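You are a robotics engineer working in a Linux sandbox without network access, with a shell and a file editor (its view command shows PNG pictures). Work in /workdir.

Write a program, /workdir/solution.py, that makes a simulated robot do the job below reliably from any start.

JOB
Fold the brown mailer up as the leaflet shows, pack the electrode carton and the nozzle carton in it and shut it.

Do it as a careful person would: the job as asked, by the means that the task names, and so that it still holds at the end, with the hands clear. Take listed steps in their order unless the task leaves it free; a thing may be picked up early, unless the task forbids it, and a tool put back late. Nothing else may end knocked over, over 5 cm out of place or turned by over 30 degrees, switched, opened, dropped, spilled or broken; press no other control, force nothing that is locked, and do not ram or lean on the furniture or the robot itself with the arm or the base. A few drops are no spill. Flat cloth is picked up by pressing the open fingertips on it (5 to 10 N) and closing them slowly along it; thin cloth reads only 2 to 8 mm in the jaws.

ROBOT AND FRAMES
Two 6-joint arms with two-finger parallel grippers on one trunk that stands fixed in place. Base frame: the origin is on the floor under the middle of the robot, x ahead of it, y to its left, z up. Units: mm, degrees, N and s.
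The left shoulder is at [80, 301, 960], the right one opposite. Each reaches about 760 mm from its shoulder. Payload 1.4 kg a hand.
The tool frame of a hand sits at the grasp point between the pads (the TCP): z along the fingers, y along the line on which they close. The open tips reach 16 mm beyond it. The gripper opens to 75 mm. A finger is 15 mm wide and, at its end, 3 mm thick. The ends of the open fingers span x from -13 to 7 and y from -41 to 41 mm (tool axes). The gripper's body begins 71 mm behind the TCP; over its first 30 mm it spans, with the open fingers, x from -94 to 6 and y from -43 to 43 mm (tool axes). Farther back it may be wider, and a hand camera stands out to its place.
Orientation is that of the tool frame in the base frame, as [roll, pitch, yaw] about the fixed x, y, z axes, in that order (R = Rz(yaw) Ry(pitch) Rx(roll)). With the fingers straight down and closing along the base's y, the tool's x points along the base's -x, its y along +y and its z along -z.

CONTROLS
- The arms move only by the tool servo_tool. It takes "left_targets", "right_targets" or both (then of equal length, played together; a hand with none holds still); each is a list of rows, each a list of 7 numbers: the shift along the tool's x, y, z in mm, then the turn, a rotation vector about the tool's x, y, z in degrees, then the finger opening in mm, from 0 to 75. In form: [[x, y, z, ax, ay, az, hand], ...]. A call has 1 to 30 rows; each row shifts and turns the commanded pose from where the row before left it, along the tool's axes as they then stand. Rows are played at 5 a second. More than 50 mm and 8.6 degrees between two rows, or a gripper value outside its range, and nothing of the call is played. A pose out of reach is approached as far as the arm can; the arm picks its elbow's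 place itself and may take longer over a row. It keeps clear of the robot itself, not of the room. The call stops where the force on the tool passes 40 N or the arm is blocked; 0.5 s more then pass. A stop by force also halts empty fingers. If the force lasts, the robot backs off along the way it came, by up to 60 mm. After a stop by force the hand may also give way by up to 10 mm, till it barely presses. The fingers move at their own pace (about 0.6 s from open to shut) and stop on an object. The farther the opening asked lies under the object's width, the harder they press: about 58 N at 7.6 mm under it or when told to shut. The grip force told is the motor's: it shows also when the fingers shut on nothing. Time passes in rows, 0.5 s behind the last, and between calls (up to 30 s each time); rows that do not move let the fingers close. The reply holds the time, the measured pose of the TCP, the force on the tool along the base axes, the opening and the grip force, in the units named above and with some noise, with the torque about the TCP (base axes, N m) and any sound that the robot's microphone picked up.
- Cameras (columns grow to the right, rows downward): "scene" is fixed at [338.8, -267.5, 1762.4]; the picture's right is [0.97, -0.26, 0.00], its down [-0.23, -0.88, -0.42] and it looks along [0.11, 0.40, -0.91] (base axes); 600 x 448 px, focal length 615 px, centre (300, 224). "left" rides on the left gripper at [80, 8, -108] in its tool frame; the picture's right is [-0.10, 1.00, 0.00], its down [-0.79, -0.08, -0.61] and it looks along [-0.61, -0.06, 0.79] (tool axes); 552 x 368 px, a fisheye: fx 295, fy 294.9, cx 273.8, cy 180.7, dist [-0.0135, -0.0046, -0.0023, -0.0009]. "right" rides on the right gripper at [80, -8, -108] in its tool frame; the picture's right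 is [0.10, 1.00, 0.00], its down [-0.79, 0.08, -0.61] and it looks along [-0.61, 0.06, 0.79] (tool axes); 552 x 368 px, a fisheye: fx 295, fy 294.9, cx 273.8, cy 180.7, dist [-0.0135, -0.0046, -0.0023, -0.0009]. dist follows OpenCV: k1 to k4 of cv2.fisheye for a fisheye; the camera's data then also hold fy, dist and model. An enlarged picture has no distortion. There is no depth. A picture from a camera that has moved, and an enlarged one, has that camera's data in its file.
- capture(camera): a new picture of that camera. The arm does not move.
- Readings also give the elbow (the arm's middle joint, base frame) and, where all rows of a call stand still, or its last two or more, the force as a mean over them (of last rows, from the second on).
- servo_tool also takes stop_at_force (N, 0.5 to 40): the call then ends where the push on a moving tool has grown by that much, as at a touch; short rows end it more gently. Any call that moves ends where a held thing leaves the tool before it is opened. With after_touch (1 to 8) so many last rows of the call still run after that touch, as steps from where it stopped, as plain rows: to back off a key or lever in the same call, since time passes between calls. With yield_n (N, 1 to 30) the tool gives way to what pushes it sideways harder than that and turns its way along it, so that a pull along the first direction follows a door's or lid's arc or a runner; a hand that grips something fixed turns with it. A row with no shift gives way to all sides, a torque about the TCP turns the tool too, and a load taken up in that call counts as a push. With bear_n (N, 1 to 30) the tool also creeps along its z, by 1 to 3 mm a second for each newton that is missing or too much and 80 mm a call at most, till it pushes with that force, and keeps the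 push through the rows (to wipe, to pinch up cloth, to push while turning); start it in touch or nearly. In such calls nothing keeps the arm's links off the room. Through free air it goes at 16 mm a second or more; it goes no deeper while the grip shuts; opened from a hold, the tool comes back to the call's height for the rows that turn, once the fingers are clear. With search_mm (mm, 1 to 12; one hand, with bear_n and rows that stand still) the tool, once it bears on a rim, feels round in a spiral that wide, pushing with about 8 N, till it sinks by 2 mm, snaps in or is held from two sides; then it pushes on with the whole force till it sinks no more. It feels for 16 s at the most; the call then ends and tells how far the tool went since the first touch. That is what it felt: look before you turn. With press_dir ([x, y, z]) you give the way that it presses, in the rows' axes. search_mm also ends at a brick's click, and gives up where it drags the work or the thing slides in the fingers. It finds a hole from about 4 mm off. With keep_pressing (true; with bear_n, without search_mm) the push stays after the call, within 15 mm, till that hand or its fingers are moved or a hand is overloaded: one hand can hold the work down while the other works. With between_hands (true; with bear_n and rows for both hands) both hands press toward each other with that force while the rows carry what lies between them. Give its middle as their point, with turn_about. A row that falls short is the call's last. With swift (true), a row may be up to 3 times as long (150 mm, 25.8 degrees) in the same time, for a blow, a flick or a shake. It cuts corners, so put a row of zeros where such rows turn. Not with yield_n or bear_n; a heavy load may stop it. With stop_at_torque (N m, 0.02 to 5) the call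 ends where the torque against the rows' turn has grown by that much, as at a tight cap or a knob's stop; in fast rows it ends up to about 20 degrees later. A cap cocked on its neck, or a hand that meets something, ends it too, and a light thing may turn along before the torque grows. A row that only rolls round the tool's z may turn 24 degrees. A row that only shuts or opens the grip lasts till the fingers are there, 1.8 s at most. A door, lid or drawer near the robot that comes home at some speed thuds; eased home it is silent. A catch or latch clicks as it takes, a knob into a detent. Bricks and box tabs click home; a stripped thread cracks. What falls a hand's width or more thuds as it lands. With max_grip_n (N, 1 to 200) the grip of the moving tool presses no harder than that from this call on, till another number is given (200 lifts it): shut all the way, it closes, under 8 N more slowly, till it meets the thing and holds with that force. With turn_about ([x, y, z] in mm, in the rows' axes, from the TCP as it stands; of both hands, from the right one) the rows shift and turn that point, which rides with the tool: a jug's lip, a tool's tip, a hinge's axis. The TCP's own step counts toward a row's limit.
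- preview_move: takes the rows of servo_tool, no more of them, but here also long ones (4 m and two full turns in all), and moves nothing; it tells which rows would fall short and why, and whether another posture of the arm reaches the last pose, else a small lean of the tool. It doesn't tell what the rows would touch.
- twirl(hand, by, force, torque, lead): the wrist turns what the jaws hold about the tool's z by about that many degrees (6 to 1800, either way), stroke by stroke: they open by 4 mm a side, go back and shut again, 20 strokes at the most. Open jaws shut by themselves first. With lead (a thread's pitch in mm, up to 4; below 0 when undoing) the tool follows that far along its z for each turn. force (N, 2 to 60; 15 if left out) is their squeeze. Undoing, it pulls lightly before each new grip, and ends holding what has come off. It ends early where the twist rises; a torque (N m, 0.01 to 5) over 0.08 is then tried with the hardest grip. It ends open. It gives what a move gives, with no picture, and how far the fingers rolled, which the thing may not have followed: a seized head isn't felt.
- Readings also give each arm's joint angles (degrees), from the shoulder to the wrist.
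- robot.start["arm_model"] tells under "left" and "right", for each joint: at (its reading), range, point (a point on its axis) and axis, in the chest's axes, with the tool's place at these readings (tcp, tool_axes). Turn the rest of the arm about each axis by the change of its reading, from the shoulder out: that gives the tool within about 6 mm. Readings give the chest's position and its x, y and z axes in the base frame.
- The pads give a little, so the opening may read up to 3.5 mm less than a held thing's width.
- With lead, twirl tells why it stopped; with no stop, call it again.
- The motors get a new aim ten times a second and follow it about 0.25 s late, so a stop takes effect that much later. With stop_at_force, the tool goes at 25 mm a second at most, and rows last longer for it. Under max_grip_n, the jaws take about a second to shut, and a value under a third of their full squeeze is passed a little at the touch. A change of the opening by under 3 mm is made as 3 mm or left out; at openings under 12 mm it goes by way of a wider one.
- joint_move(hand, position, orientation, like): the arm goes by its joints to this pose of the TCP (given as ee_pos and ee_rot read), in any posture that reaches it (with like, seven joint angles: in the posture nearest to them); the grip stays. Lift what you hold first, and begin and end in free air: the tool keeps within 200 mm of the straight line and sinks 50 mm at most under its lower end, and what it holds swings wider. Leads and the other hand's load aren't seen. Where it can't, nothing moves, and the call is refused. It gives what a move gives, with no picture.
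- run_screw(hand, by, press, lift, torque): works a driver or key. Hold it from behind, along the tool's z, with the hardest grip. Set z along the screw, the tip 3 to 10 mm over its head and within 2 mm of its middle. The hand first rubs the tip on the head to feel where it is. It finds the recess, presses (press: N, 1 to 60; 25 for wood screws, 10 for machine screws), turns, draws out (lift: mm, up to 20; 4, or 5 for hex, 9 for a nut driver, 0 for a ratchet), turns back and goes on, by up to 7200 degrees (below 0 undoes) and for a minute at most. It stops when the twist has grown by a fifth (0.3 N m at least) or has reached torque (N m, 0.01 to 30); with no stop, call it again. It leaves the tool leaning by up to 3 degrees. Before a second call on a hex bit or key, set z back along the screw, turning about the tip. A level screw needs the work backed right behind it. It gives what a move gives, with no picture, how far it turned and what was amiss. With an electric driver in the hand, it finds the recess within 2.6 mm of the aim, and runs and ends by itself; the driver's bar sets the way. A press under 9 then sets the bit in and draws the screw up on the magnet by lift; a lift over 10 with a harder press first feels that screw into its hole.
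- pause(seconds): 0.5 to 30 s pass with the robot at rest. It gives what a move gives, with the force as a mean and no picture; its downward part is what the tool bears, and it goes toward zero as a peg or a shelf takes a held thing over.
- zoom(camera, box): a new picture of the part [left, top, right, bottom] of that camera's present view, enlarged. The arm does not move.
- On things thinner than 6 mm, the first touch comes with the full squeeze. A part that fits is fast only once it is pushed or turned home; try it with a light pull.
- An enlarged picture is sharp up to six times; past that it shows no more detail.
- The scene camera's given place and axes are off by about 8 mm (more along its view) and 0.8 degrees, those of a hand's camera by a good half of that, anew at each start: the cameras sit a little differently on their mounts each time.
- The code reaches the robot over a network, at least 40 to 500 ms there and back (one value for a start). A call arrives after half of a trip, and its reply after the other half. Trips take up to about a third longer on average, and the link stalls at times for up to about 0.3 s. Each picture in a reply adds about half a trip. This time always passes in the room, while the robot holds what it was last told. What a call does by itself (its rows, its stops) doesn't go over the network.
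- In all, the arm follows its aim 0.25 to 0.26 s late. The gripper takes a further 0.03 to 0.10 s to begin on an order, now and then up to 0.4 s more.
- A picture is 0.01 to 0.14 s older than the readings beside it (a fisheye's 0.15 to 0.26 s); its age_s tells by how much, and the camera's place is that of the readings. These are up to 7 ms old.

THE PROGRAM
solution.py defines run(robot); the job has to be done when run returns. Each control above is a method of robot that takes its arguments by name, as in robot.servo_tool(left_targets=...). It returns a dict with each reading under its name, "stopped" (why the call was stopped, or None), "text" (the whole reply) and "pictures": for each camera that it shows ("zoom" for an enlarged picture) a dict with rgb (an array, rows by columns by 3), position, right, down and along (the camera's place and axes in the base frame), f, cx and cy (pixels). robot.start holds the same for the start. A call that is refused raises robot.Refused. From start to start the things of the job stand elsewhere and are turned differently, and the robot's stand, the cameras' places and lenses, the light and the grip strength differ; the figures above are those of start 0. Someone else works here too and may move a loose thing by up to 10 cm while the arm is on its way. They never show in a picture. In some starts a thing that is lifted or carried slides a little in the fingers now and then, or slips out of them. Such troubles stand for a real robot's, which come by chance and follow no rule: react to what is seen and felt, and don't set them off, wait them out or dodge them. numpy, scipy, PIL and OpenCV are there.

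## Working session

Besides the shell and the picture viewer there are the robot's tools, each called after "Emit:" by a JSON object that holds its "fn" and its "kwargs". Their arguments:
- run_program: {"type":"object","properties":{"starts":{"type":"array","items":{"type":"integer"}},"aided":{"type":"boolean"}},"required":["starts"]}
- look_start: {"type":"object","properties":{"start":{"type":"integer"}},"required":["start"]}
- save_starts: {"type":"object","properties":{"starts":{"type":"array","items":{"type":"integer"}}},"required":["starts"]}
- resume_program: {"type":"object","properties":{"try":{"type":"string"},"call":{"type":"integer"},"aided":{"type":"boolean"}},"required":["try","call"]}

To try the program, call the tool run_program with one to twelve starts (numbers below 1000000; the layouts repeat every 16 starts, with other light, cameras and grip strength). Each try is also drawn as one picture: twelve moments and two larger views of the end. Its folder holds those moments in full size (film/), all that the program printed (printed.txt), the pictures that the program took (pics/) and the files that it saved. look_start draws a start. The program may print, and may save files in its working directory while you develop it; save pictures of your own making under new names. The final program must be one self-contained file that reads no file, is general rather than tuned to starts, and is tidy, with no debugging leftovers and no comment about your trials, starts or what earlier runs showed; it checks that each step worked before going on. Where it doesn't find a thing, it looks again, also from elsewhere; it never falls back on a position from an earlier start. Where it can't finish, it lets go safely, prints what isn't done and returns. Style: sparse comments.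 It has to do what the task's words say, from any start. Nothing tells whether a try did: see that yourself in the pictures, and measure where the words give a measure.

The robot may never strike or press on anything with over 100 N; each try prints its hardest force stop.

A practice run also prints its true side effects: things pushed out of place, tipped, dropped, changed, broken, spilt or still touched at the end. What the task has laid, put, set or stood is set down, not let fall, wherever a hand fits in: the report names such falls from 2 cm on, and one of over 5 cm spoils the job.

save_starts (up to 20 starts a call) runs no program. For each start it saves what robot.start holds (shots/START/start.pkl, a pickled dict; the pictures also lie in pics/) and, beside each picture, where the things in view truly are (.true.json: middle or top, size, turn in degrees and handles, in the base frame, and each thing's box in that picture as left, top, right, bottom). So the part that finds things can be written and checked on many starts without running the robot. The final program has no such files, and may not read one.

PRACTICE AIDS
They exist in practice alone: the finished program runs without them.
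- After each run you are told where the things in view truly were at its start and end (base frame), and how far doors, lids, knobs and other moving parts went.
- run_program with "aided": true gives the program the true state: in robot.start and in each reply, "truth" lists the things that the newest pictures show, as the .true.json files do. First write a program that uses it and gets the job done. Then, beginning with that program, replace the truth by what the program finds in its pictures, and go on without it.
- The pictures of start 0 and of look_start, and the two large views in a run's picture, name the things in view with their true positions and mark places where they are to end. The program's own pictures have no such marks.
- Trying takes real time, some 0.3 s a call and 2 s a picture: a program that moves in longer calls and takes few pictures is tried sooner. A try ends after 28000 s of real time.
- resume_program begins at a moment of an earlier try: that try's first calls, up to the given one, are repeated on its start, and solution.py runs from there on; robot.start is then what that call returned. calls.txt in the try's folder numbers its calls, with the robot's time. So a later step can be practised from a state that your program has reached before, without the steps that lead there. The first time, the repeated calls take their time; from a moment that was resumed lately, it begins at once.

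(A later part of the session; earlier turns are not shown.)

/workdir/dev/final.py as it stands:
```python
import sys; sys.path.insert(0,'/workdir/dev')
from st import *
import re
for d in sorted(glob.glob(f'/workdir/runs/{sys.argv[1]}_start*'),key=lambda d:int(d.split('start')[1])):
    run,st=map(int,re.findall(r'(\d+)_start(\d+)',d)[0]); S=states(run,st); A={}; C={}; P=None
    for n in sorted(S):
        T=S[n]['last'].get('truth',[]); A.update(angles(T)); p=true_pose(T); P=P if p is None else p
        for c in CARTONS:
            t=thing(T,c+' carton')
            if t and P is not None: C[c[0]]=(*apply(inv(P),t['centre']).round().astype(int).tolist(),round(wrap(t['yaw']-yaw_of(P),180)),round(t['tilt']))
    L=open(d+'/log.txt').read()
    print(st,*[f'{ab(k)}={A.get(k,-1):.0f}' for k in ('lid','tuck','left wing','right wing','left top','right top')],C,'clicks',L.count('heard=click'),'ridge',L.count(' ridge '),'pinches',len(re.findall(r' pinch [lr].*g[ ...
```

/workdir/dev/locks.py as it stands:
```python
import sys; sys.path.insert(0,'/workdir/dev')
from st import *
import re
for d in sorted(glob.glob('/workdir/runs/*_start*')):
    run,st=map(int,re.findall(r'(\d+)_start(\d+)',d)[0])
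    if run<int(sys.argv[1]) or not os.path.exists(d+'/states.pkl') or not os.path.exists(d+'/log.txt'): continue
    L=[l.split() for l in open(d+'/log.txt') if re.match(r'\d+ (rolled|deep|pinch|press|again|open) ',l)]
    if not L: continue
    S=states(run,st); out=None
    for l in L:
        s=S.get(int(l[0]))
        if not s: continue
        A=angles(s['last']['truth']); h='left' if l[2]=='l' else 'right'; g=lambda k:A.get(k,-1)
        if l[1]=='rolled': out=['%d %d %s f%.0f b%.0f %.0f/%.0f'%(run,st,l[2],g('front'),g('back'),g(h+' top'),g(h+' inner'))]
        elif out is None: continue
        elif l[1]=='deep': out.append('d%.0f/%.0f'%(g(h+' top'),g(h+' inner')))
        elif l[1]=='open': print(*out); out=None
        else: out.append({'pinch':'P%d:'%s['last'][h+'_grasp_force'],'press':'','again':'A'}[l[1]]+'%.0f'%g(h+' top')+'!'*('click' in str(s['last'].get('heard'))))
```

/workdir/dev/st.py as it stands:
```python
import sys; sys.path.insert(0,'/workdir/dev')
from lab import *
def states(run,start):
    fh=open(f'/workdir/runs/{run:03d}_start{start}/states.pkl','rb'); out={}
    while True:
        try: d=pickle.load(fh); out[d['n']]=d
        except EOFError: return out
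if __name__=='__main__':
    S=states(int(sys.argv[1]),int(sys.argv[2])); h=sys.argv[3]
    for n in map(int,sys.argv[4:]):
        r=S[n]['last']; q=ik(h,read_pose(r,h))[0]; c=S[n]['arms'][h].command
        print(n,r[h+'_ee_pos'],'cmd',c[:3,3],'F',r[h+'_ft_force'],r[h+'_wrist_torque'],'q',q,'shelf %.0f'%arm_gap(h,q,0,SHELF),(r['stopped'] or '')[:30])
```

Emit:
{"fn": "run_program", "kwargs": {"starts": [108,96,104,112,113,114,118,124,121,122,123,125], "aided": true}}

```text
start 108: the program ran to its end; ended at 938 s after 433 calls; force stops 0; side effects: none; picture: runs/099_start108/film.png
truly, at the start (base frame, mm): brown mailer middle [420.0, 16.0, 741.0], turned -111.0 degrees; electrode carton middle [537.0, 250.0, 748.0], turned -20.0 degrees; brown mailer inside top [424.0, 15.0, 743.0], turned -111.0 degrees; nozzle carton middle [530.0, -272.0, 748.0], turned 27.0 degrees; brown mailer right inner wall middle [355.0, -155.0, 741.0], turned to -0.0 degrees (shut 90.0, open 0.0); brown mailer left front ear middle [384.0, 145.0, 741.0], turned to -0.0 degrees (shut 90.0, open 0.0); brown mailer left inner wall middle [485.0, 187.0, 741.0], turned to -0.0 degrees (shut 90.0, open 0.0); brown mailer left wall top middle [474.0, 157.0, 741.0], turned to -0.0 degrees (shut 90.0, open 0.0); brown mailer right wall top middle [366.0, -125.0, 741.0], turned to -0.0 degrees (shut 90.0, open 0.0)
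truly, at the end (base frame, mm): brown mailer middle [412.0, -6.0, 741.0], turned -91.0 degrees; electrode carton middle [390.0, -5.0, 751.0], turned -92.0 degrees
truly, parts that move: brown mailer right inner wall turns from 90 (shut) to 0 (open) degrees: -0 at the start, -0 to 110.8 on the way, 98.3 at the end; brown mailer left front ear turns from 90 (shut) to 0 (open) degrees: -0 at the start, -40.3 to 147.1 on the way, 89.4 at the end; brown mailer left inner wall turns from 90 (shut) to 0 (open) degrees: -0 at the start, -0 to 110.5 on the way, 97.2 at the end; brown mailer left wall top turns from 90 (shut) to 0 (open) degrees: -0 at the start, -0 to 99 on the way, 82 at the end; brown mailer right wall top turns from 90 (shut) to 0 (open) degrees: -0 at the start, -0 to 99.1 on the way, 80.9 at the end; brown mailer front wall turns from 90 (shut) to 0 (open) degrees: 0 at the start, 0 to 150 on the way, 89.3 at the end; brown mailer left outer wall turns from 90 (shut) to 0 (open) degrees: -0 at the start, -0.1 to 90.4 on the way, 89.6 at the end; brown mailer right front ear turns from 90 (shut) to 0 (open) degrees: -0 at the start, -40.3 to 147.1 on the way, 89.4 at the end
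done 433 938

start 96: the program ran to its end; ended at 1022 s after 436 calls; force stops 0; side effects: none; picture: runs/099_start96/film.png
truly, at the start (base frame, mm): brown mailer middle [453.0, 150.0, 741.0], turned -125.0 degrees; electrode carton middle [400.0, 385.0, 748.0], turned -27.0 degrees; brown mailer inside top [456.0, 147.0, 743.0], turned -125.0 degrees; nozzle carton middle [399.0, -64.0, 748.0], turned 71.0 degrees; brown mailer front wall middle [387.0, 196.0, 741.0], turned to 0.0 degrees (shut 90.0, open 0.0); brown mailer left front ear middle [449.0, 283.0, 741.0], turned to -0.0 degrees (shut 90.0, open 0.0); brown mailer right front ear middle [326.0, 107.0, 741.0], turned to -0.0 degrees (shut 90.0, open 0.0); brown mailer left outer wall middle [520.0, 246.0, 741.0], turned to -0.0 degrees (shut 90.0, open 0.0); brown mailer right outer wall middle [385.0, 53.0, 741.0], turned to -0.0 degrees (shut 90.0, open 0.0); brown mailer left wall top middle [539.0, 273.0, 741.0], turned to -0.0 degrees (shut 90.0, open 0.0); brown mailer right wall top middle [366.0, 26.0, 741.0], turned to -0.0 degrees (shut 90.0, open 0.0); brown mailer left inner wall middle [557.0, 299.0, 741.0], turned to -0.0 degrees (shut 90.0, open 0.0); brown mailer right inner wall middle [348.0, 0.0, 741.0], turned to -0.0 degrees (shut 90.0, open 0.0); brown mailer back wall middle [519.0, 103.0, 741.0], turned to -0.0 degrees (shut 90.0, open 0.0); brown mailer left back ear middle [580.0, 192.0, 741.0], turned to 0.0 degrees (shut 90.0, open 0.0); brown mailer right back ear middle [457.0, 16.0, 741.0], turned to 0.0 degrees (shut 90.0, open 0.0)
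truly, at the end (base frame, mm): brown mailer middle [384.0, -4.0, 741.0], turned -92.0 degrees
truly, parts that move: brown mailer front wall turns from 90 (shut) to 0 (open) degrees: 0 at the start, -0.2 to 150.8 on the way, 89.2 at the end; brown mailer left front ear turns from 90 (shut) to 0 (open) degrees: -0 at the start, -43.7 to 150.1 on the way, 89.4 at the end; brown mailer right front ear turns from 90 (shut) to 0 (open) degrees: -0 at the start, -43.7 to 146.8 on the way, 89.4 at the end; brown mailer left outer wall turns from 90 (shut) to 0 (open) degrees: -0 at the start, -0.4 to 90.2 on the way, 89.6 at the end; brown mailer right outer wall turns from 90 (shut) to 0 (open) degrees: -0 at the start, -0 to 90.3 on the way, 89.6 at the end; brown mailer left wall top turns from 90 (shut) to 0 (open) degrees: -0 at the start, -0 to 98.8 on the way, 80.6 at the end; brown mailer right wall top turns from 90 (shut) to 0 (open) degrees: -0 at the start, -0.2 to 99.2 on the way, 83.3 at the end; brown mailer left inner wall turns from 90 (shut) to 0 (open) degrees: -0 at the start, -0 to 110.3 on the way, 98.6 at the end
done 436 1022

start 104: the program ran to its end; ended at 942 s after 430 calls; force stops 0; side effects: none; picture: runs/099_start104/film.png
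truly, at the start (base frame, mm): brown mailer middle [318.0, 148.0, 741.0], turned 63.0 degrees; electrode carton middle [507.0, 399.0, 748.0], turned 170.0 degrees; brown mailer inside top [315.0, 150.0, 743.0], turned 63.0 degrees; nozzle carton middle [441.0, -290.0, 748.0], turned 6.0 degrees; brown mailer right lid wing middle [219.0, 308.0, 741.0], turned to 0.0 degrees (shut 90.0, open 0.0); brown mailer right back ear middle [296.0, 279.0, 741.0], turned to 0.0 degrees (shut 90.0, open 0.0); brown mailer right inner wall middle [401.0, 311.0, 741.0], turned to -0.0 degrees (shut 90.0, open 0.0); brown mailer right wall top middle [386.0, 282.0, 741.0], turned to -0.0 degrees (shut 90.0, open 0.0); brown mailer lid middle [175.0, 220.0, 741.0], turned to -0.0 degrees (shut 90.0, open 0.0); brown mailer right outer wall middle [372.0, 253.0, 741.0], turned to -0.0 degrees (shut 90.0, open 0.0); brown mailer back wall middle [246.0, 184.0, 741.0], turned to -0.0 degrees (shut 90.0, open 0.0); brown mailer left inner wall middle [236.0, -16.0, 741.0], turned to -0.0 degrees (shut 90.0, open 0.0)
truly, at the end (base frame, mm): brown mailer middle [405.0, 6.0, 741.0], turned -90.0 degrees; electrode carton middle [388.0, 2.0, 751.0], turned 90.0 degrees
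truly, parts that move: brown mailer right lid wing turns from 90 (shut) to 0 (open) degrees: 0 at the start, 0 to 155.3 on the way, 91.6 at the end; brown mailer right back ear turns from 90 (shut) to 0 (open) degrees: 0 at the start, -62.7 to 149.8 on the way, 89.5 at the end; brown mailer right inner wall turns from 90 (shut) to 0 (open) degrees: -0 at the start, -0 to 110.3 on the way, 97.6 at the end; brown mailer right wall top turns from 90 (shut) to 0 (open) degrees: -0 at the start, -0 to 99.5 on the way, 81.6 at the end; brown mailer lid turns from 90 (shut) to 0 (open) degrees: -0 at the start, -25.7 to 91.5 on the way, 91.5 at the end; brown mailer right outer wall turns from 90 (shut) to 0 (open) degrees: -0 at the start, -0 to 90.4 on the way, 89.6 at the end; brown mailer back wall turns from 90 (shut) to 0 (open) degrees: -0 at the start, -0.1 to 156.2 on the way, 91.2 at the end; brown mailer left inner wall turns from 90 (shut) to 0 (open) degrees: -0 at the start, -1.6 to 109.9 on the way, 97.5 at the end
done 430 942

start 112: the program ran to its end; ended at 943 s after 441 calls; force stops 0; side effects: none; picture: runs/099_start112/film.png
truly, at the start (base frame, mm): brown mailer middle [453.0, 150.0, 741.0], turned -125.0 degrees; electrode carton middle [400.0, 385.0, 748.0], turned -27.0 degrees; brown mailer inside top [456.0, 147.0, 743.0], turned -125.0 degrees; nozzle carton middle [399.0, -64.0, 748.0], turned 71.0 degrees; brown mailer front wall middle [387.0, 196.0, 741.0], turned to 0.0 degrees (shut 90.0, open 0.0); brown mailer left front ear middle [449.0, 283.0, 741.0], turned to -0.0 degrees (shut 90.0, open 0.0); brown mailer right front ear middle [326.0, 107.0, 741.0], turned to -0.0 degrees (shut 90.0,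 open 0.0); brown mailer left outer wall middle [520.0, 246.0, 741.0], turned to -0.0 degrees (shut 90.0, open 0.0); brown mailer left wall top middle [539.0, 273.0, 741.0], turned to -0.0 degrees (shut 90.0, open 0.0); brown mailer left inner wall middle [557.0, 299.0, 741.0], turned to -0.0 degrees (shut 90.0, open 0.0); brown mailer right outer wall middle [385.0, 53.0, 741.0], turned to -0.0 degrees (shut 90.0, open 0.0); brown mailer right wall top middle [366.0, 26.0, 741.0], turned to -0.0 degrees (shut 90.0, open 0.0); brown mailer back wall middle [519.0, 103.0, 741.0], turned to -0.0 degrees (shut 90.0, open 0.0); brown mailer left back ear middle [580.0, 192.0, 741.0], turned to 0.0 degrees (shut 90.0, open 0.0); brown mailer right inner wall middle [348.0, 0.0, 741.0], turned to -0.0 degrees (shut 90.0, open 0.0); brown mailer right back ear middle [457.0, 16.0, 741.0], turned to 0.0 degrees (shut 90.0, open 0.0)
truly, at the end (base frame, mm): brown mailer middle [394.0, -7.0, 741.0], turned -89.0 degrees
truly, parts that move: brown mailer front wall turns from 90 (shut) to 0 (open) degrees: 0 at the start, -0.1 to 149.4 on the way, 89.1 at the end; brown mailer left front ear turns from 90 (shut) to 0 (open) degrees: -0 at the start, -38.2 to 150 on the way, 89.4 at the end; brown mailer right front ear turns from 90 (shut) to 0 (open) degrees: -0 at the start, -38.2 to 146.5 on the way, 89.4 at the end; brown mailer left outer wall turns from 90 (shut) to 0 (open) degrees: -0 at the start, -0.4 to 90.4 on the way, 89.6 at the end; brown mailer left wall top turns from 90 (shut) to 0 (open) degrees: -0 at the start, -0 to 99.4 on the way, 81.9 at the end; brown mailer left inner wall turns from 90 (shut) to 0 (open) degrees: -0 at the start, -0 to 109.8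 on the way, 97.3 at the end; brown mailer right outer wall turns from 90 (shut) to 0 (open) degrees: -0 at the start, -0.1 to 90.4 on the way, 89.6 at the end; brown mailer right wall top turns from 90 (shut) to 0 (open) degrees: -0 at the start, -0 to 99.5 on the way, 81.9 at the end
done 441 943

start 113: the program ran to its end; ended at 1052 s after 458 calls; force stops 0; side effects: none; picture: runs/099_start113/film.png
truly, at the start (base frame, mm): brown mailer middle [435.0, -82.0, 741.0], turned -62.0 degrees; electrode carton middle [583.0, 248.0, 748.0], turned 35.0 degrees; brown mailer inside top [439.0, -80.0, 743.0], turned -62.0 degrees; nozzle carton middle [577.0, -315.0, 748.0], turned -31.0 degrees; brown mailer left inner wall middle [350.0, 80.0, 741.0], turned to -0.0 degrees (shut 90.0, open 0.0); brown mailer left wall top middle [365.0, 51.0, 741.0], turned to -0.0 degrees (shut 90.0, open 0.0); brown mailer left outer wall middle [380.0, 22.0, 741.0], turned to -0.0 degrees (shut 90.0, open 0.0); brown mailer left front ear middle [315.0, -24.0, 741.0], turned to -0.0 degrees (shut 90.0, open 0.0); brown mailer left back ear middle [456.0, 50.0, 741.0], turned to 0.0 degrees (shut 90.0, open 0.0); brown mailer left lid wing middle [532.0, 80.0, 741.0], turned to 0.0 degrees (shut 90.0, open 0.0); brown mailer front wall middle [364.0, -120.0, 741.0], turned to 0.0 degrees (shut 90.0, open 0.0); brown mailer back wall middle [507.0, -45.0, 741.0], turned to -0.0 degrees (shut 90.0, open 0.0); brown mailer lid middle [577.0, -8.0, 741.0], turned to -0.0 degrees (shut 90.0, open 0.0); brown mailer right front ear middle [415.0, -214.0, 741.0], turned to -0.0 degrees (shut 90.0, open 0.0); brown mailer right outer wall middle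 [490.0, -187.0, 741.0], turned to -0.0 degrees (shut 90.0, open 0.0); brown mailer tuck flap middle [644.0, 28.0, 741.0], turned to -0.0 degrees (shut 90.0, open 0.0)
truly, at the end (base frame, mm): brown mailer middle [397.0, -7.0, 741.0], turned -92.0 degrees; electrode carton middle [376.0, -7.0, 751.0], turned -90.0 degrees
truly, parts that move: brown mailer left inner wall turns from 90 (shut) to 0 (open) degrees: -0 at the start, -1.6 to 99.5 on the way, 96.5 at the end; brown mailer left wall top turns from 90 (shut) to 0 (open) degrees: -0 at the start, -0 to 98.7 on the way, 82.7 at the end; brown mailer left outer wall turns from 90 (shut) to 0 (open) degrees: -0 at the start, -0 to 90.4 on the way, 89.6 at the end; brown mailer left front ear turns from 90 (shut) to 0 (open) degrees: -0 at the start, -35.1 to 148.5 on the way, 89.4 at the end; brown mailer left back ear turns from 90 (shut) to 0 (open) degrees: 0 at the start, -58.5 to 148.4 on the way, 89.4 at the end; brown mailer left lid wing turns from 90 (shut) to 0 (open) degrees: 0 at the start, 0 to 159.9 on the way, 94.7 at the end; brown mailer front wall turns from 90 (shut) to 0 (open) degrees: 0 at the start, 0 to 148.7 on the way, 89.2 at the end; brown mailer back wall turns from 90 (shut) to 0 (open) degrees: -0 at the start, -0.1 to 155 on the way, 91.2 at the end
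done 458 1052 Looking again: the electrode carton has slipped out.

start 114: the program ran to its end; ended at 1012 s after 486 calls; force stops 0; side effects: none; picture: runs/099_start114/film.png
truly, at the start (base frame, mm): brown mailer middle [494.0, 38.0, 741.0], turned -121.0 degrees; electrode carton middle [392.0, 269.0, 748.0], turned 107.0 degrees; brown mailer inside top [497.0, 36.0, 743.0], turned -121.0 degrees; nozzle carton middle [563.0, -365.0, 748.0], turned -169.0 degrees; brown mailer front wall middle [425.0, 80.0, 741.0], turned to 0.0 degrees (shut 90.0, open 0.0); brown mailer right front ear middle [370.0, -13.0, 741.0], turned to -0.0 degrees (shut 90.0, open 0.0); brown mailer left front ear middle [481.0, 171.0, 741.0], turned to -0.0 degrees (shut 90.0, open 0.0); brown mailer right outer wall middle [433.0, -63.0, 741.0], turned to -0.0 degrees (shut 90.0, open 0.0); brown mailer right wall top middle [416.0, -91.0, 741.0], turned to -0.0 degrees (shut 90.0, open 0.0); brown mailer right inner wall middle [400.0, -118.0, 741.0], turned to -0.0 degrees (shut 90.0, open 0.0); brown mailer left outer wall middle [554.0, 139.0, 741.0], turned to -0.0 degrees (shut 90.0, open 0.0); brown mailer left wall top middle [571.0, 168.0, 741.0], turned to -0.0 degrees (shut 90.0, open 0.0); brown mailer back wall middle [563.0, -4.0, 741.0], turned to -0.0 degrees (shut 90.0, open 0.0); brown mailer right back ear middle [507.0, -95.0, 741.0], turned to 0.0 degrees (shut 90.0, open 0.0); brown mailer left inner wall middle [588.0, 195.0, 741.0], turned to -0.0 degrees (shut 90.0, open 0.0); brown mailer left back ear middle [617.0, 89.0, 741.0], turned to 0.0 degrees (shut 90.0, open 0.0)
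truly, at the end (base frame, mm): electrode carton middle [370.0, 3.0, 751.0], turned 93.0 degrees
truly, parts that move: brown mailer front wall turns from 90 (shut) to 0 (open) degrees: 0 at the start, 0 to 150.4 on the way, 89.2 at the end; brown mailer right front ear turns from 90 (shut) to 0 (open) degrees: -0 at the start, -42.1 to 148.8 on the way, 89.4 at the end; brown mailer left front ear turns from 90 (shut) to 0 (open) degrees: -0 at the start, -42.1 to 148.5 on the way, 89.4 at the end; brown mailer right outer wall turns from 90 (shut) to 0 (open) degrees: -0 at the start, -0.1 to 90.4 on the way, 89.6 at the end; brown mailer right wall top turns from 90 (shut) to 0 (open) degrees: -0 at the start, -0.2 to 99.5 on the way, 81.4 at the end; brown mailer right inner wall turns from 90 (shut) to 0 (open) degrees: -0 at the start, -0 to 111.4 on the way, 97.8 at the end; brown mailer left outer wall turns from 90 (shut) to 0 (open) degrees: -0 at the start, -0.4 to 90.4 on the way, 89.6 at the end; brown mailer left wall top turns from 90 (shut) to 0 (open) degrees: -0 at the start, -0 to 99.4 on the way, 81.2 at the end
done 486 1012 Looking again: the right hand has not got to [ 368. -189.  785.].

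start 118: the program ran to its end; ended at 1031 s after 474 calls; force stops 0; side effects: none; picture: runs/099_start118/film.png
truly, at the start (base frame, mm): brown mailer middle [417.0, -25.0, 741.0], turned -127.0 degrees; electrode carton middle [296.0, 194.0, 748.0], turned -157.0 degrees; brown mailer inside top [420.0, -27.0, 743.0], turned -127.0 degrees; nozzle carton middle [405.0, -233.0, 748.0], turned 96.0 degrees; brown mailer right inner wall middle [307.0, -171.0, 741.0], turned to -0.0 degrees (shut 90.0, open 0.0); brown mailer right wall top middle [326.0, -146.0, 741.0], turned to -0.0 degrees (shut 90.0, open 0.0); brown mailer front wall middle [352.0, 23.0, 741.0], turned to 0.0 degrees (shut 90.0, open 0.0); brown mailer right outer wall middle [346.0, -119.0, 741.0], turned to -0.0 degrees (shut 90.0, open 0.0); brown mailer left front ear middle [417.0, 109.0, 741.0], turned to -0.0 degrees (shut 90.0, open 0.0); brown mailer right back ear middle [416.0, -159.0, 741.0], turned to 0.0 degrees (shut 90.0, open 0.0); brown mailer right lid wing middle [486.0, -200.0, 741.0], turned to 0.0 degrees (shut 90.0, open 0.0); brown mailer right front ear middle [289.0, -63.0, 741.0], turned to -0.0 degrees (shut 90.0, open 0.0); brown mailer left outer wall middle [487.0, 69.0, 741.0], turned to -0.0 degrees (shut 90.0, open 0.0); brown mailer left wall top middle [507.0, 96.0, 741.0], turned to -0.0 degrees (shut 90.0, open 0.0); brown mailer back wall middle [482.0, -74.0, 741.0], turned to -0.0 degrees (shut 90.0, open 0.0); brown mailer left inner wall middle [526.0, 121.0, 741.0], turned to -0.0 degrees (shut 90.0, open 0.0)
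truly, at the end (base frame, mm): brown mailer middle [406.0, -3.0, 741.0], turned -93.0 degrees; electrode carton middle [389.0, -5.0, 751.0], turned 87.0 degrees
truly, parts that move: brown mailer right inner wall turns from 90 (shut) to 0 (open) degrees: -0 at the start, -1.6 to 109.5 on the way, 98.6 at the end; brown mailer right wall top turns from 90 (shut) to 0 (open) degrees: -0 at the start, -0 to 99.5 on the way, 80.6 at the end; brown mailer front wall turns from 90 (shut) to 0 (open) degrees: 0 at the start, 0 to 150.9 on the way, 89.2 at the end; brown mailer right outer wall turns from 90 (shut) to 0 (open) degrees: -0 at the start, -0 to 90.4 on the way, 89.6 at the end; brown mailer left front ear turns from 90 (shut) to 0 (open) degrees: -0 at the start, -44.2 to 146.3 on the way, 89.4 at the end; brown mailer right back ear turns from 90 (shut) to 0 (open) degrees: 0 at the start, -59.4 to 147.3 on the way, 89.5 at the end; brown mailer right lid wing turns from 90 (shut) to 0 (open) degrees: 0 at the start, -1.2 to 158.5 on the way, 93.7 at the end; brown mailer right front ear turns from 90 (shut) to 0 (open) degrees: -0 at the start, -44.2 to 147.4 on the way, 89.4 at the end
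done 474 1031 Looking again: the left hand has not got to [215. 510. 950.].

start 124: the program ran to its end; ended at 977 s after 442 calls; force stops 0; side effects: none; picture: runs/099_start124/film.png
truly, at the start (base frame, mm): brown mailer middle [420.0, 16.0, 741.0], turned -111.0 degrees; electrode carton middle [537.0, 250.0, 748.0], turned -20.0 degrees; brown mailer inside top [424.0, 15.0, 743.0], turned -111.0 degrees; nozzle carton middle [530.0, -272.0, 748.0], turned 27.0 degrees; brown mailer right inner wall middle [355.0, -155.0, 741.0], turned to -0.0 degrees (shut 90.0, open 0.0); brown mailer right wall top middle [366.0, -125.0, 741.0], turned to -0.0 degrees (shut 90.0, open 0.0); brown mailer left front ear middle [384.0, 145.0, 741.0], turned to -0.0 degrees (shut 90.0, open 0.0); brown mailer left inner wall middle [485.0, 187.0, 741.0], turned to -0.0 degrees (shut 90.0, open 0.0)
truly, at the end (base frame, mm): brown mailer middle [412.0, -3.0, 741.0], turned -90.0 degrees; electrode carton middle [392.0, -1.0, 751.0], turned -91.0 degrees
truly, parts that move: brown mailer right inner wall turns from 90 (shut) to 0 (open) degrees: -0 at the start, -0 to 111.3 on the way, 98.1 at the end; brown mailer right wall top turns from 90 (shut) to 0 (open) degrees: -0 at the start, -0 to 99 on the way, 81.2 at the end; brown mailer left front ear turns from 90 (shut) to 0 (open) degrees: -0 at the start, -39.5 to 148.2 on the way, 89.4 at the end; brown mailer left inner wall turns from 90 (shut) to 0 (open) degrees: -0 at the start, -0 to 111 on the way, 97.8 at the end; brown mailer front wall turns from 90 (shut) to 0 (open) degrees: 0 at the start, 0 to 149.8 on the way, 89.2 at the end; brown mailer left outer wall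 turns from 90 (shut) to 0 (open) degrees: -0 at the start, -0.1 to 90.4 on the way, 89.6 at the end; brown mailer left wall top turns from 90 (shut) to 0 (open) degrees: -0 at the start, -0 to 99.2 on the way, 81.4 at the end; brown mailer back wall turns from 90 (shut) to 0 (open) degrees: -0 at the start, -0.1 to 150.9 on the way, 91.2 at the end
done 442 976

start 121: the program ran to its end; ended at 1020 s after 418 calls; force stops 0; side effects: none; picture: runs/099_start121/film.png
truly, at the start (base frame, mm): brown mailer middle [399.0, -125.0, 741.0], turned -9.0 degrees; electrode carton middle [424.0, 269.0, 748.0], turned 83.0 degrees; brown mailer inside top [400.0, -121.0, 743.0], turned -9.0 degrees; nozzle carton middle [288.0, -336.0, 748.0], turned -141.0 degrees; brown mailer left lid wing middle [327.0, 49.0, 741.0], turned to 0.0 degrees (shut 90.0, open 0.0); brown mailer left back ear middle [305.0, -29.0, 741.0], turned to 0.0 degrees (shut 90.0, open 0.0); brown mailer front wall middle [386.0, -204.0, 741.0], turned to 0.0 degrees (shut 90.0, open 0.0); brown mailer left front ear middle [281.0, -187.0, 741.0], turned to -0.0 degrees (shut 90.0, open 0.0); brown mailer left wall top middle [250.0, -101.0, 741.0], turned to -0.0 degrees (shut 90.0, open 0.0); brown mailer left inner wall middle [218.0, -96.0, 741.0], turned to -0.0 degrees (shut 90.0, open 0.0); brown mailer left outer wall middle [282.0, -106.0, 741.0], turned to -0.0 degrees (shut 90.0, open 0.0); brown mailer lid middle [424.0, 34.0, 741.0], turned to -0.0 degrees (shut 90.0, open 0.0); brown mailer back wall middle [412.0, -45.0, 741.0], turned to -0.0 degrees (shut 90.0, open 0.0); brown mailer tuck flap middle [436.0, 109.0, 741.0], turned to -0.0 degrees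 (shut 90.0, open 0.0); brown mailer right front ear middle [493.0, -220.0, 741.0], turned to -0.0 degrees (shut 90.0, open 0.0); brown mailer right lid wing middle [521.0, 19.0, 741.0], turned to 0.0 degrees (shut 90.0, open 0.0)
truly, at the end (base frame, mm): brown mailer middle [404.0, -2.0, 741.0], turned -92.0 degrees; electrode carton middle [381.0, 0.0, 751.0], turned -93.0 degrees
truly, parts that move: brown mailer left lid wing turns from 90 (shut) to 0 (open) degrees: 0 at the start, -0.6 to 159.7 on the way, 94.6 at the end; brown mailer left back ear turns from 90 (shut) to 0 (open) degrees: 0 at the start, -60.6 to 151.8 on the way, 89.5 at the end; brown mailer front wall turns from 90 (shut) to 0 (open) degrees: 0 at the start, 0 to 152 on the way, 89.3 at the end; brown mailer left front ear turns from 90 (shut) to 0 (open) degrees: -0 at the start, -48 to 151.9 on the way, 89.4 at the end; brown mailer left wall top turns from 90 (shut) to 0 (open) degrees: -0 at the start, -0.1 to 99.2 on the way, 80.3 at the end; brown mailer left inner wall turns from 90 (shut) to 0 (open) degrees: -0 at the start, -0.9 to 111.4 on the way, 98.9 at the end; brown mailer left outer wall turns from 90 (shut) to 0 (open) degrees: -0 at the start, -0 to 90.4 on the way, 89.6 at the end; brown mailer lid turns from 90 (shut) to 0 (open) degrees: -0 at the start, -24 to 91.5 on the way, 91.5 at the end
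done 418 1020

start 122: the program ran to its end; ended at 1000 s after 432 calls; force stops 0; side effects: none; picture: runs/099_start122/film.png
truly, at the start (base frame, mm): brown mailer middle [491.0, 46.0, 741.0], turned -165.0 degrees; electrode carton middle [453.0, 341.0, 748.0], turned -15.0 degrees; brown mailer inside top [492.0, 43.0, 743.0], turned -165.0 degrees; nozzle carton middle [451.0, -252.0, 748.0], turned 61.0 degrees; brown mailer right front ear middle [367.0, 96.0, 741.0], turned to -0.0 degrees (shut 90.0, open 0.0); brown mailer front wall middle [470.0, 124.0, 741.0], turned to 0.0 degrees (shut 90.0, open 0.0); brown mailer right outer wall middle [377.0, 16.0, 741.0], turned to -0.0 degrees (shut 90.0, open 0.0); brown mailer right wall top middle [345.0, 8.0, 741.0], turned to -0.0 degrees (shut 90.0, open 0.0); brown mailer right inner wall middle [314.0, 0.0, 741.0], turned to -0.0 degrees (shut 90.0, open 0.0); brown mailer left front ear middle [574.0, 151.0, 741.0], turned to -0.0 degrees (shut 90.0, open 0.0); brown mailer right back ear middle [407.0, -58.0, 741.0], turned to 0.0 degrees (shut 90.0, open 0.0); brown mailer back wall middle [512.0, -32.0, 741.0], turned to -0.0 degrees (shut 90.0, open 0.0); brown mailer left outer wall middle [605.0, 77.0, 741.0], turned to -0.0 degrees (shut 90.0, open 0.0); brown mailer left wall top middle [637.0, 85.0, 741.0], turned to -0.0 degrees (shut 90.0, open 0.0); brown mailer left back ear middle [615.0, -3.0, 741.0], turned to 0.0 degrees (shut 90.0, open 0.0); brown mailer right lid wing middle [437.0, -134.0, 741.0], turned to 0.0 degrees (shut 90.0, open 0.0)
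truly, at the end (base frame, mm): brown mailer middle [403.0, -7.0, 741.0], turned -90.0 degrees; electrode carton middle [382.0, -7.0, 751.0], turned -89.0 degrees
truly, parts that move: brown mailer right front ear turns from 90 (shut) to 0 (open) degrees: -0 at the start, -52.3 to 148.6 on the way, 89.4 at the end; brown mailer front wall turns from 90 (shut) to 0 (open) degrees: 0 at the start, 0 to 153.2 on the way, 89.3 at the end; brown mailer right outer wall turns from 90 (shut) to 0 (open) degrees: -0 at the start, -0 to 90.2 on the way, 89.6 at the end; brown mailer right wall top turns from 90 (shut) to 0 (open) degrees: -0 at the start, -0.3 to 98.5 on the way, 80.6 at the end; brown mailer right inner wall turns from 90 (shut) to 0 (open) degrees: -0 at the start, -0.6 to 109.8 on the way, 98.6 at the end; brown mailer left front ear turns from 90 (shut) to 0 (open) degrees: -0 at the start, -52.3 to 150 on the way, 89.4 at the end; brown mailer right back ear turns from 90 (shut) to 0 (open) degrees: 0 at the start, -51.3 to 149 on the way, 89.5 at the end; brown mailer back wall turns from 90 (shut) to 0 (open) degrees: -0 at the start, -0.1 to 152.8 on the way, 91.2 at the end
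done 432 1000

start 123: the program ran to its end; ended at 1022 s after 428 calls; force stops 0; side effects: none; picture: runs/099_start123/film.png
truly, at the start (base frame, mm): brown mailer middle [367.0, -92.0, 741.0], turned -83.0 degrees; electrode carton middle [573.0, 164.0, 748.0], turned -171.0 degrees; brown mailer inside top [371.0, -92.0, 743.0], turned -83.0 degrees; nozzle carton middle [507.0, -287.0, 748.0], turned -75.0 degrees; brown mailer right front ear middle [302.0, -209.0, 741.0], turned to -0.0 degrees (shut 90.0, open 0.0); brown mailer right outer wall middle [382.0, -209.0, 741.0], turned to -0.0 degrees (shut 90.0, open 0.0); brown mailer right wall top middle [386.0, -242.0, 741.0], turned to -0.0 degrees (shut 90.0, open 0.0); brown mailer right inner wall middle [390.0, -274.0, 741.0], turned to -0.0 degrees (shut 90.0, open 0.0); brown mailer front wall middle [287.0, -102.0, 741.0], turned to 0.0 degrees (shut 90.0, open 0.0); brown mailer right back ear middle [459.0, -189.0, 741.0], turned to 0.0 degrees (shut 90.0, open 0.0); brown mailer back wall middle [448.0, -82.0, 741.0], turned to -0.0 degrees (shut 90.0, open 0.0); brown mailer right lid wing middle [539.0, -170.0, 741.0], turned to 0.0 degrees (shut 90.0, open 0.0); brown mailer left front ear middle [275.0, 5.0, 741.0], turned to -0.0 degrees (shut 90.0, open 0.0); brown mailer left outer wall middle [353.0, 25.0, 741.0], turned to -0.0 degrees (shut 90.0, open 0.0); brown mailer lid middle [527.0, -73.0, 741.0], turned to -0.0 degrees (shut 90.0, open 0.0); brown mailer left back ear middle [433.0, 24.0, 741.0], turned to 0.0 degrees (shut 90.0, open 0.0)
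truly, at the end (base frame, mm): brown mailer middle [403.0, 1.0, 741.0], turned -92.0 degrees
truly, parts that move: brown mailer right front ear turns from 90 (shut) to 0 (open) degrees: -0 at the start, -40.8 to 147.6 on the way, 89.4 at the end; brown mailer right outer wall turns from 90 (shut) to 0 (open) degrees: -0 at the start, -0 to 90.4 on the way, 89.6 at the end; brown mailer right wall top turns from 90 (shut) to 0 (open) degrees: -0 at the start, -0 to 99.1 on the way, 81.2 at the end; brown mailer right inner wall turns from 90 (shut) to 0 (open) degrees: -0 at the start, -1.6 to 110.4 on the way, 98 at the end; brown mailer front wall turns from 90 (shut) to 0 (open) degrees: 0 at the start, 0 to 150.1 on the way, 89.3 at the end; brown mailer right back ear turns from 90 (shut) to 0 (open) degrees: 0 at the start, -61 to 145.7 on the way, 89.5 at the end; brown mailer back wall turns from 90 (shut) to 0 (open) degrees: -0 at the start, -0 to 155.7 on the way, 91.2 at the end; brown mailer right lid wing turns from 90 (shut) to 0 (open) degrees: 0 at the start, 0 to 157.7 on the way, 93.4 at the end
done 428 1022

start 125: the program ran to its end; ended at 938 s after 436 calls; force stops 0; side effects: none; picture: runs/099_start125/film.png
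truly, at the start (base frame, mm): brown mailer middle [407.0, 25.0, 741.0], turned -79.0 degrees; electrode carton middle [457.0, 452.0, 748.0], turned 62.0 degrees; brown mailer inside top [411.0, 26.0, 743.0], turned -79.0 degrees; nozzle carton middle [374.0, -269.0, 748.0], turned 167.0 degrees; brown mailer right front ear middle [349.0, -95.0, 741.0], turned to -0.0 degrees (shut 90.0, open 0.0); brown mailer left inner wall middle [373.0, 205.0, 741.0], turned to -0.0 degrees (shut 90.0, open 0.0); brown mailer left wall top middle [379.0, 173.0, 741.0], turned to -0.0 degrees (shut 90.0, open 0.0); brown mailer front wall middle [328.0, 10.0, 741.0], turned to 0.0 degrees (shut 90.0, open 0.0); brown mailer right outer wall middle [429.0, -91.0, 741.0], turned to -0.0 degrees (shut 90.0, open 0.0); brown mailer left outer wall middle [385.0, 141.0, 741.0], turned to -0.0 degrees (shut 90.0, open 0.0); brown mailer left front ear middle [309.0, 116.0, 741.0], turned to -0.0 degrees (shut 90.0, open 0.0); brown mailer right wall top middle [435.0, -123.0, 741.0], turned to -0.0 degrees (shut 90.0, open 0.0); brown mailer right inner wall middle [441.0, -155.0, 741.0], turned to -0.0 degrees (shut 90.0, open 0.0); brown mailer left back ear middle [466.0, 145.0, 741.0], turned to 0.0 degrees (shut 90.0, open 0.0); brown mailer right back ear middle [505.0, -66.0, 741.0], turned to 0.0 degrees (shut 90.0, open 0.0); brown mailer back wall middle [487.0, 40.0, 741.0], turned to -0.0 degrees (shut 90.0, open 0.0)
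truly, at the end (base frame, mm): electrode carton middle [380.0, -4.0, 751.0], turned -89.0 degrees
truly, parts that move: brown mailer right front ear turns from 90 (shut) to 0 (open) degrees: -0 at the start, -55.2 to 147.1 on the way, 89.4 at the end; brown mailer left inner wall turns from 90 (shut) to 0 (open) degrees: -0 at the start, -1.6 to 110.9 on the way, 98.6 at the end; brown mailer left wall top turns from 90 (shut) to 0 (open) degrees: -0 at the start, -0 to 99.5 on the way, 80.6 at the end; brown mailer front wall turns from 90 (shut) to 0 (open) degrees: 0 at the start, 0 to 154 on the way, 89.2 at the end; brown mailer right outer wall turns from 90 (shut) to 0 (open) degrees: -0 at the start, -0 to 90.4 on the way, 89.6 at the end; brown mailer left outer wall turns from 90 (shut) to 0 (open) degrees: -0 at the start, -0 to 90.4 on the way, 89.6 at the end; brown mailer left front ear turns from 90 (shut) to 0 (open) degrees: -0 at the start, -55.2 to 146.4 on the way, 89.4 at the end; brown mailer right wall top turns from 90 (shut) to 0 (open) degrees: -0 at the start, -0 to 99.5 on the way, 80.6 at the end
done 436 938
```

```bash
cd /workdir && python3 dev/locks.py 099; python3 dev/final.py 099; grep -h "square" runs/099_start{108,96,104,125}/log.txt | cut -c1-120; for s in 114 118; do grep -B9 -A3 DRIFT runs/099_start$s/log.txt | cut -c1-220; echo; done
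```

```text
99 104 l f88 b90 99/33 d99/59 P33:71 P25:70 74 78 81!
99 104 r f89 b89 100/31 d99/59 P37:70 P27:70 P25:70 74 76 78 81!
99 108 l f87 b87 99/35 d98/60 P34:70 P25:71 74 79 82!
99 108 r f88 b88 99/31 d99/60 P38:69 P25:70 76 80!
99 112 l f88 b90 99/34 d99/59 P19:70 82!
99 112 r f89 b89 100/34 d99/60 P16:70 82!
99 113 l f87 b89 99/33 d98/61 P30:81 P25:82
99 113 r f89 b89 100/32 d99/59 P31:80! P25:82
99 114 l f88 b90 99/36 d99/59 P19:68 81!
99 114 r f89 b89 100/32 d99/60 P18:69 81!
99 118 l f87 b90 99/33 d99/60 P33:70 P22:68 81!
99 118 r f88 b89 100/30 d99/59 P30:71 P27:77 P28:79 P32:80 P28:80! P25:81
99 121 l f90 b91 99/33 d89/71 P16:69 80!
99 121 r f90 b89 100/32 d99/59 P21:70 81!
99 122 l f89 b88 99/33 d99/59 P19:70 80!
99 122 r f89 b89 98/37 d98/61 P19:70 80!
99 123 l f88 b90 99/33 d99/59 P37:70 P16:70 81!
99 123 r f89 b90 99/31 d99/59 P15:70 81!
99 124 l f87 b88 99/35 d99/60 P38:69 P25:73 74 76 78 81!
99 124 r f89 b89 99/31 d99/60 P27:70 P23:69 74 78 81!
99 125 l f88 b89 100/33 d99/59 P37:69 P26:69 72 73 76 80!
99 125 r f89 b89 100/34 d99/60 P38:70 P26:68 71 73 76 80!
99 96 l f88 b87 98/34 d99/60 P36:70 P25:70 72 74 77 A79 P34:80! P27:81 P26:81
99 96 r f89 b89 99/32 d99/59 P16:70 83!
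96 lid=92 tuck=88 Lwing=90 Rwing=94 Ltop=81 Rtop=83 {'e': (1, -21, 11, 2, 0), 'n': (-2, 26, 11, 1, 0)} clicks 2 ridge 0 pinches 6
104 lid=92 tuck=88 Lwing=94 Rwing=92 Ltop=82 Rtop=82 {'e': (4, -17, 11, 0, 0), 'n': (-2, 26, 11, 1, 0)} clicks 2 ridge 0 pinches 5
108 lid=92 tuck=88 Lwing=94 Rwing=93 Ltop=82 Rtop=81 {'e': (-1, -22, 11, -1, 0), 'n': (-4, 25, 11, -2, 0)} clicks 2 ridge 0 pinches 4
112 lid=91 tuck=88 Lwing=94 Rwing=94 Ltop=82 Rtop=82 {'e': (-4, -20, 11, 1, 0), 'n': (-2, 25, 11, 3, 0)} clicks 2 ridge 0 pinches 2
113 lid=92 tuck=88 Lwing=95 Rwing=92 Ltop=83 Rtop=82 {'e': (1, -21, 11, 2, 0), 'n': (-3, 28, 11, 0, 0)} clicks 1 ridge 0 pinches 4
114 lid=92 tuck=88 Lwing=93 Rwing=91 Ltop=81 Rtop=81 {'e': (1, -22, 11, 2, 0), 'n': (0, 28, 11, 2, 0)} clicks 2 ridge 0 pinches 2
118 lid=92 tuck=88 Lwing=94 Rwing=94 Ltop=81 Rtop=81 {'e': (3, -17, 11, 0, 0), 'n': (-3, 29, 11, -1, 0)} clicks 2 ridge 0 pinches 8
121 lid=92 tuck=88 Lwing=95 Rwing=92 Ltop=80 Rtop=82 {'e': (-1, -23, 11, -1, 0), 'n': (-1, 26, 11, 0, 0)} clicks 2 ridge 0 pinches 2
122 lid=92 tuck=88 Lwing=93 Rwing=94 Ltop=81 Rtop=81 {'e': (0, -21, 11, 1, 0), 'n': (-1, 28, 11, -1, 0)} clicks 2 ridge 0 pinches 2
123 lid=92 tuck=88 Lwing=93 Rwing=93 Ltop=82 Rtop=81 {'e': (-3, -16, 11, 3, 0), 'n': (-2, 25, 11, 1, 0)} clicks 2 ridge 0 pinches 3
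124 lid=92 tuck=88 Lwing=96 Rwing=92 Ltop=81 Rtop=81 {'e': (-2, -20, 11, -1, 0), 'n': (-5, 27, 11, 1, 0)} clicks 2 ridge 0 pinches 4
125 lid=92 tuck=88 Lwing=95 Rwing=92 Ltop=81 Rtop=81 {'e': (-1, -21, 11, 1, 0), 'n': (-4, 26, 11, 2, 0)} clicks 2 ridge 0 pinches 4
233 square l [-59 -50  50] [-1 -4  2] g0.0/40 0,1/-1/0 front=92.7
234 squared l [-59 -68  47] [ 1  2 -1] g0.0/40  front=88.2
237 square l [-60  58  44] [-1  2  0] g0.0/40 -1,1/-1/0 back=92.7 lid=-5.6
238 squared l [-60  74  47] [ 1  6 -1] g0.0/40  back=87.3 lid=-2.1
231 square l [-58 -50  52] [ 0 -2  1] g0.0/40 -1,1/0/0 front=92.7
232 squared l [-60 -70  47] [0 1 2] g0.0/40  front=89.1
235 square l [-59  57  47] [0 3 0] g0.0/40  back=92.7 lid=-4.9
236 squared l [-60  73  49] [ 0 -4  2] g0.0/40  back=89.4 lid=-2.9
216 square l [-60 -50  50] [-1 -3  2] g0.0/38 -1,2/0/0 front=92.7
217 squared l [-60 -70  48] [ 1  2 -2] g0.0/39  front=90.3
220 square l [-59  56  46] [-1  7 -1] g0.0/38  back=92.7 lid=-5.0
221 squared l [-59  72  48] [ 0 -5  2] g0.0/39  lid=-3.9
219 square l [-60 -50  50] [-1 -3  1] g0.0/45 -1,2/-1/0 front=92.7
220 squared l [-60 -70  46] [1 1 0] g0.0/45  front=90.7
223 square l [-59  57  45] [-1  7 -1] g0.0/45  back=92.7 lid=-5.4
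224 squared l [-59  73  48] [ 0 -5  2] g0.0/46  back=89.9 lid=-3.8
295 away l [-81 -29  79] [ 2  3 -1] g25.9/0  
303 LOOK side 2 sup 0.92/684 err 0.7,0.2/-0.4 Ltop=81 t 599
== 13 the left tab 303
== 14 the right side wall 303
306 hold l [-47 -11  -1] [-2 -4 28] g0.0/45 -1,0/1/0 front=88.4
307 hold l [-44 -10   3] [-5 -6 26] g0.0/45  
308 hold l [-43  -9   4] [-4 -5 20] g0.0/45 0,0/0/0 
edge at 0.0
INTERRUPTED None [('right hand out of reach, approached as far as the arm can', "row 4 (row 4: the arm would meet the robot's body; short by 4.0 mm and 1.0 degrees)")]
DRIFT right 203.47854099358358
Looking again: the right hand has not got to [ 368. -189.  785.].
INTERRUPTED None [('right hand out of reach, approached as far as the arm can', "row 1 (row 1: the arm would meet the robot's body; short by 9.0 mm and 0.0 degrees)")]
323 LOOK regain 3 sup 0.92/939 err 0.5,-0.1/-0.3 Rbe=83 Router=0 Rtop=0 Rinner=0 t 638

46 LOOK lay_out 1 sup 0.97/330 err -0.3,0.1/0.0 t 93
DRAG [([411.0, -21.0], -126), ([298.0, -23.0], -84)] [[-118.0, 30.0], [118.0, 30.0]]
51 down l [-117   21    1] [ 0 -4 16] g0.0/35  
51 down r [119  30   2] [ 2 -2  6] g0.0/36  
INTERRUPTED None [('left hand out of reach, approached as far as the arm can', "row 6 (row 6: the arm would meet the robot's body; short by 5.0 mm and 0.0 degrees)")]
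INTERRUPTED None [('left hand out of reach, approached as far as the arm can', "row 1 (row 1: the arm would meet the robot's body; short by 10.0 mm and 2.0 degrees)")]
57 slid l [-116   28    3] [ 1  6 13] g0.0/36 0,20/-11/0 Ltop=1.2
57 slid r [119  27   3] [2 1 5] g0.0/36  
61 LOOK lay_out 3 sup 0.95/519 err 0.1,-0.6/0.1 t 119
DRIFT left 34.763213261873595
Looking again: the left hand has not got to [215. 510. 950.].
TURNED left 4.5
TURNED left 4.5
```

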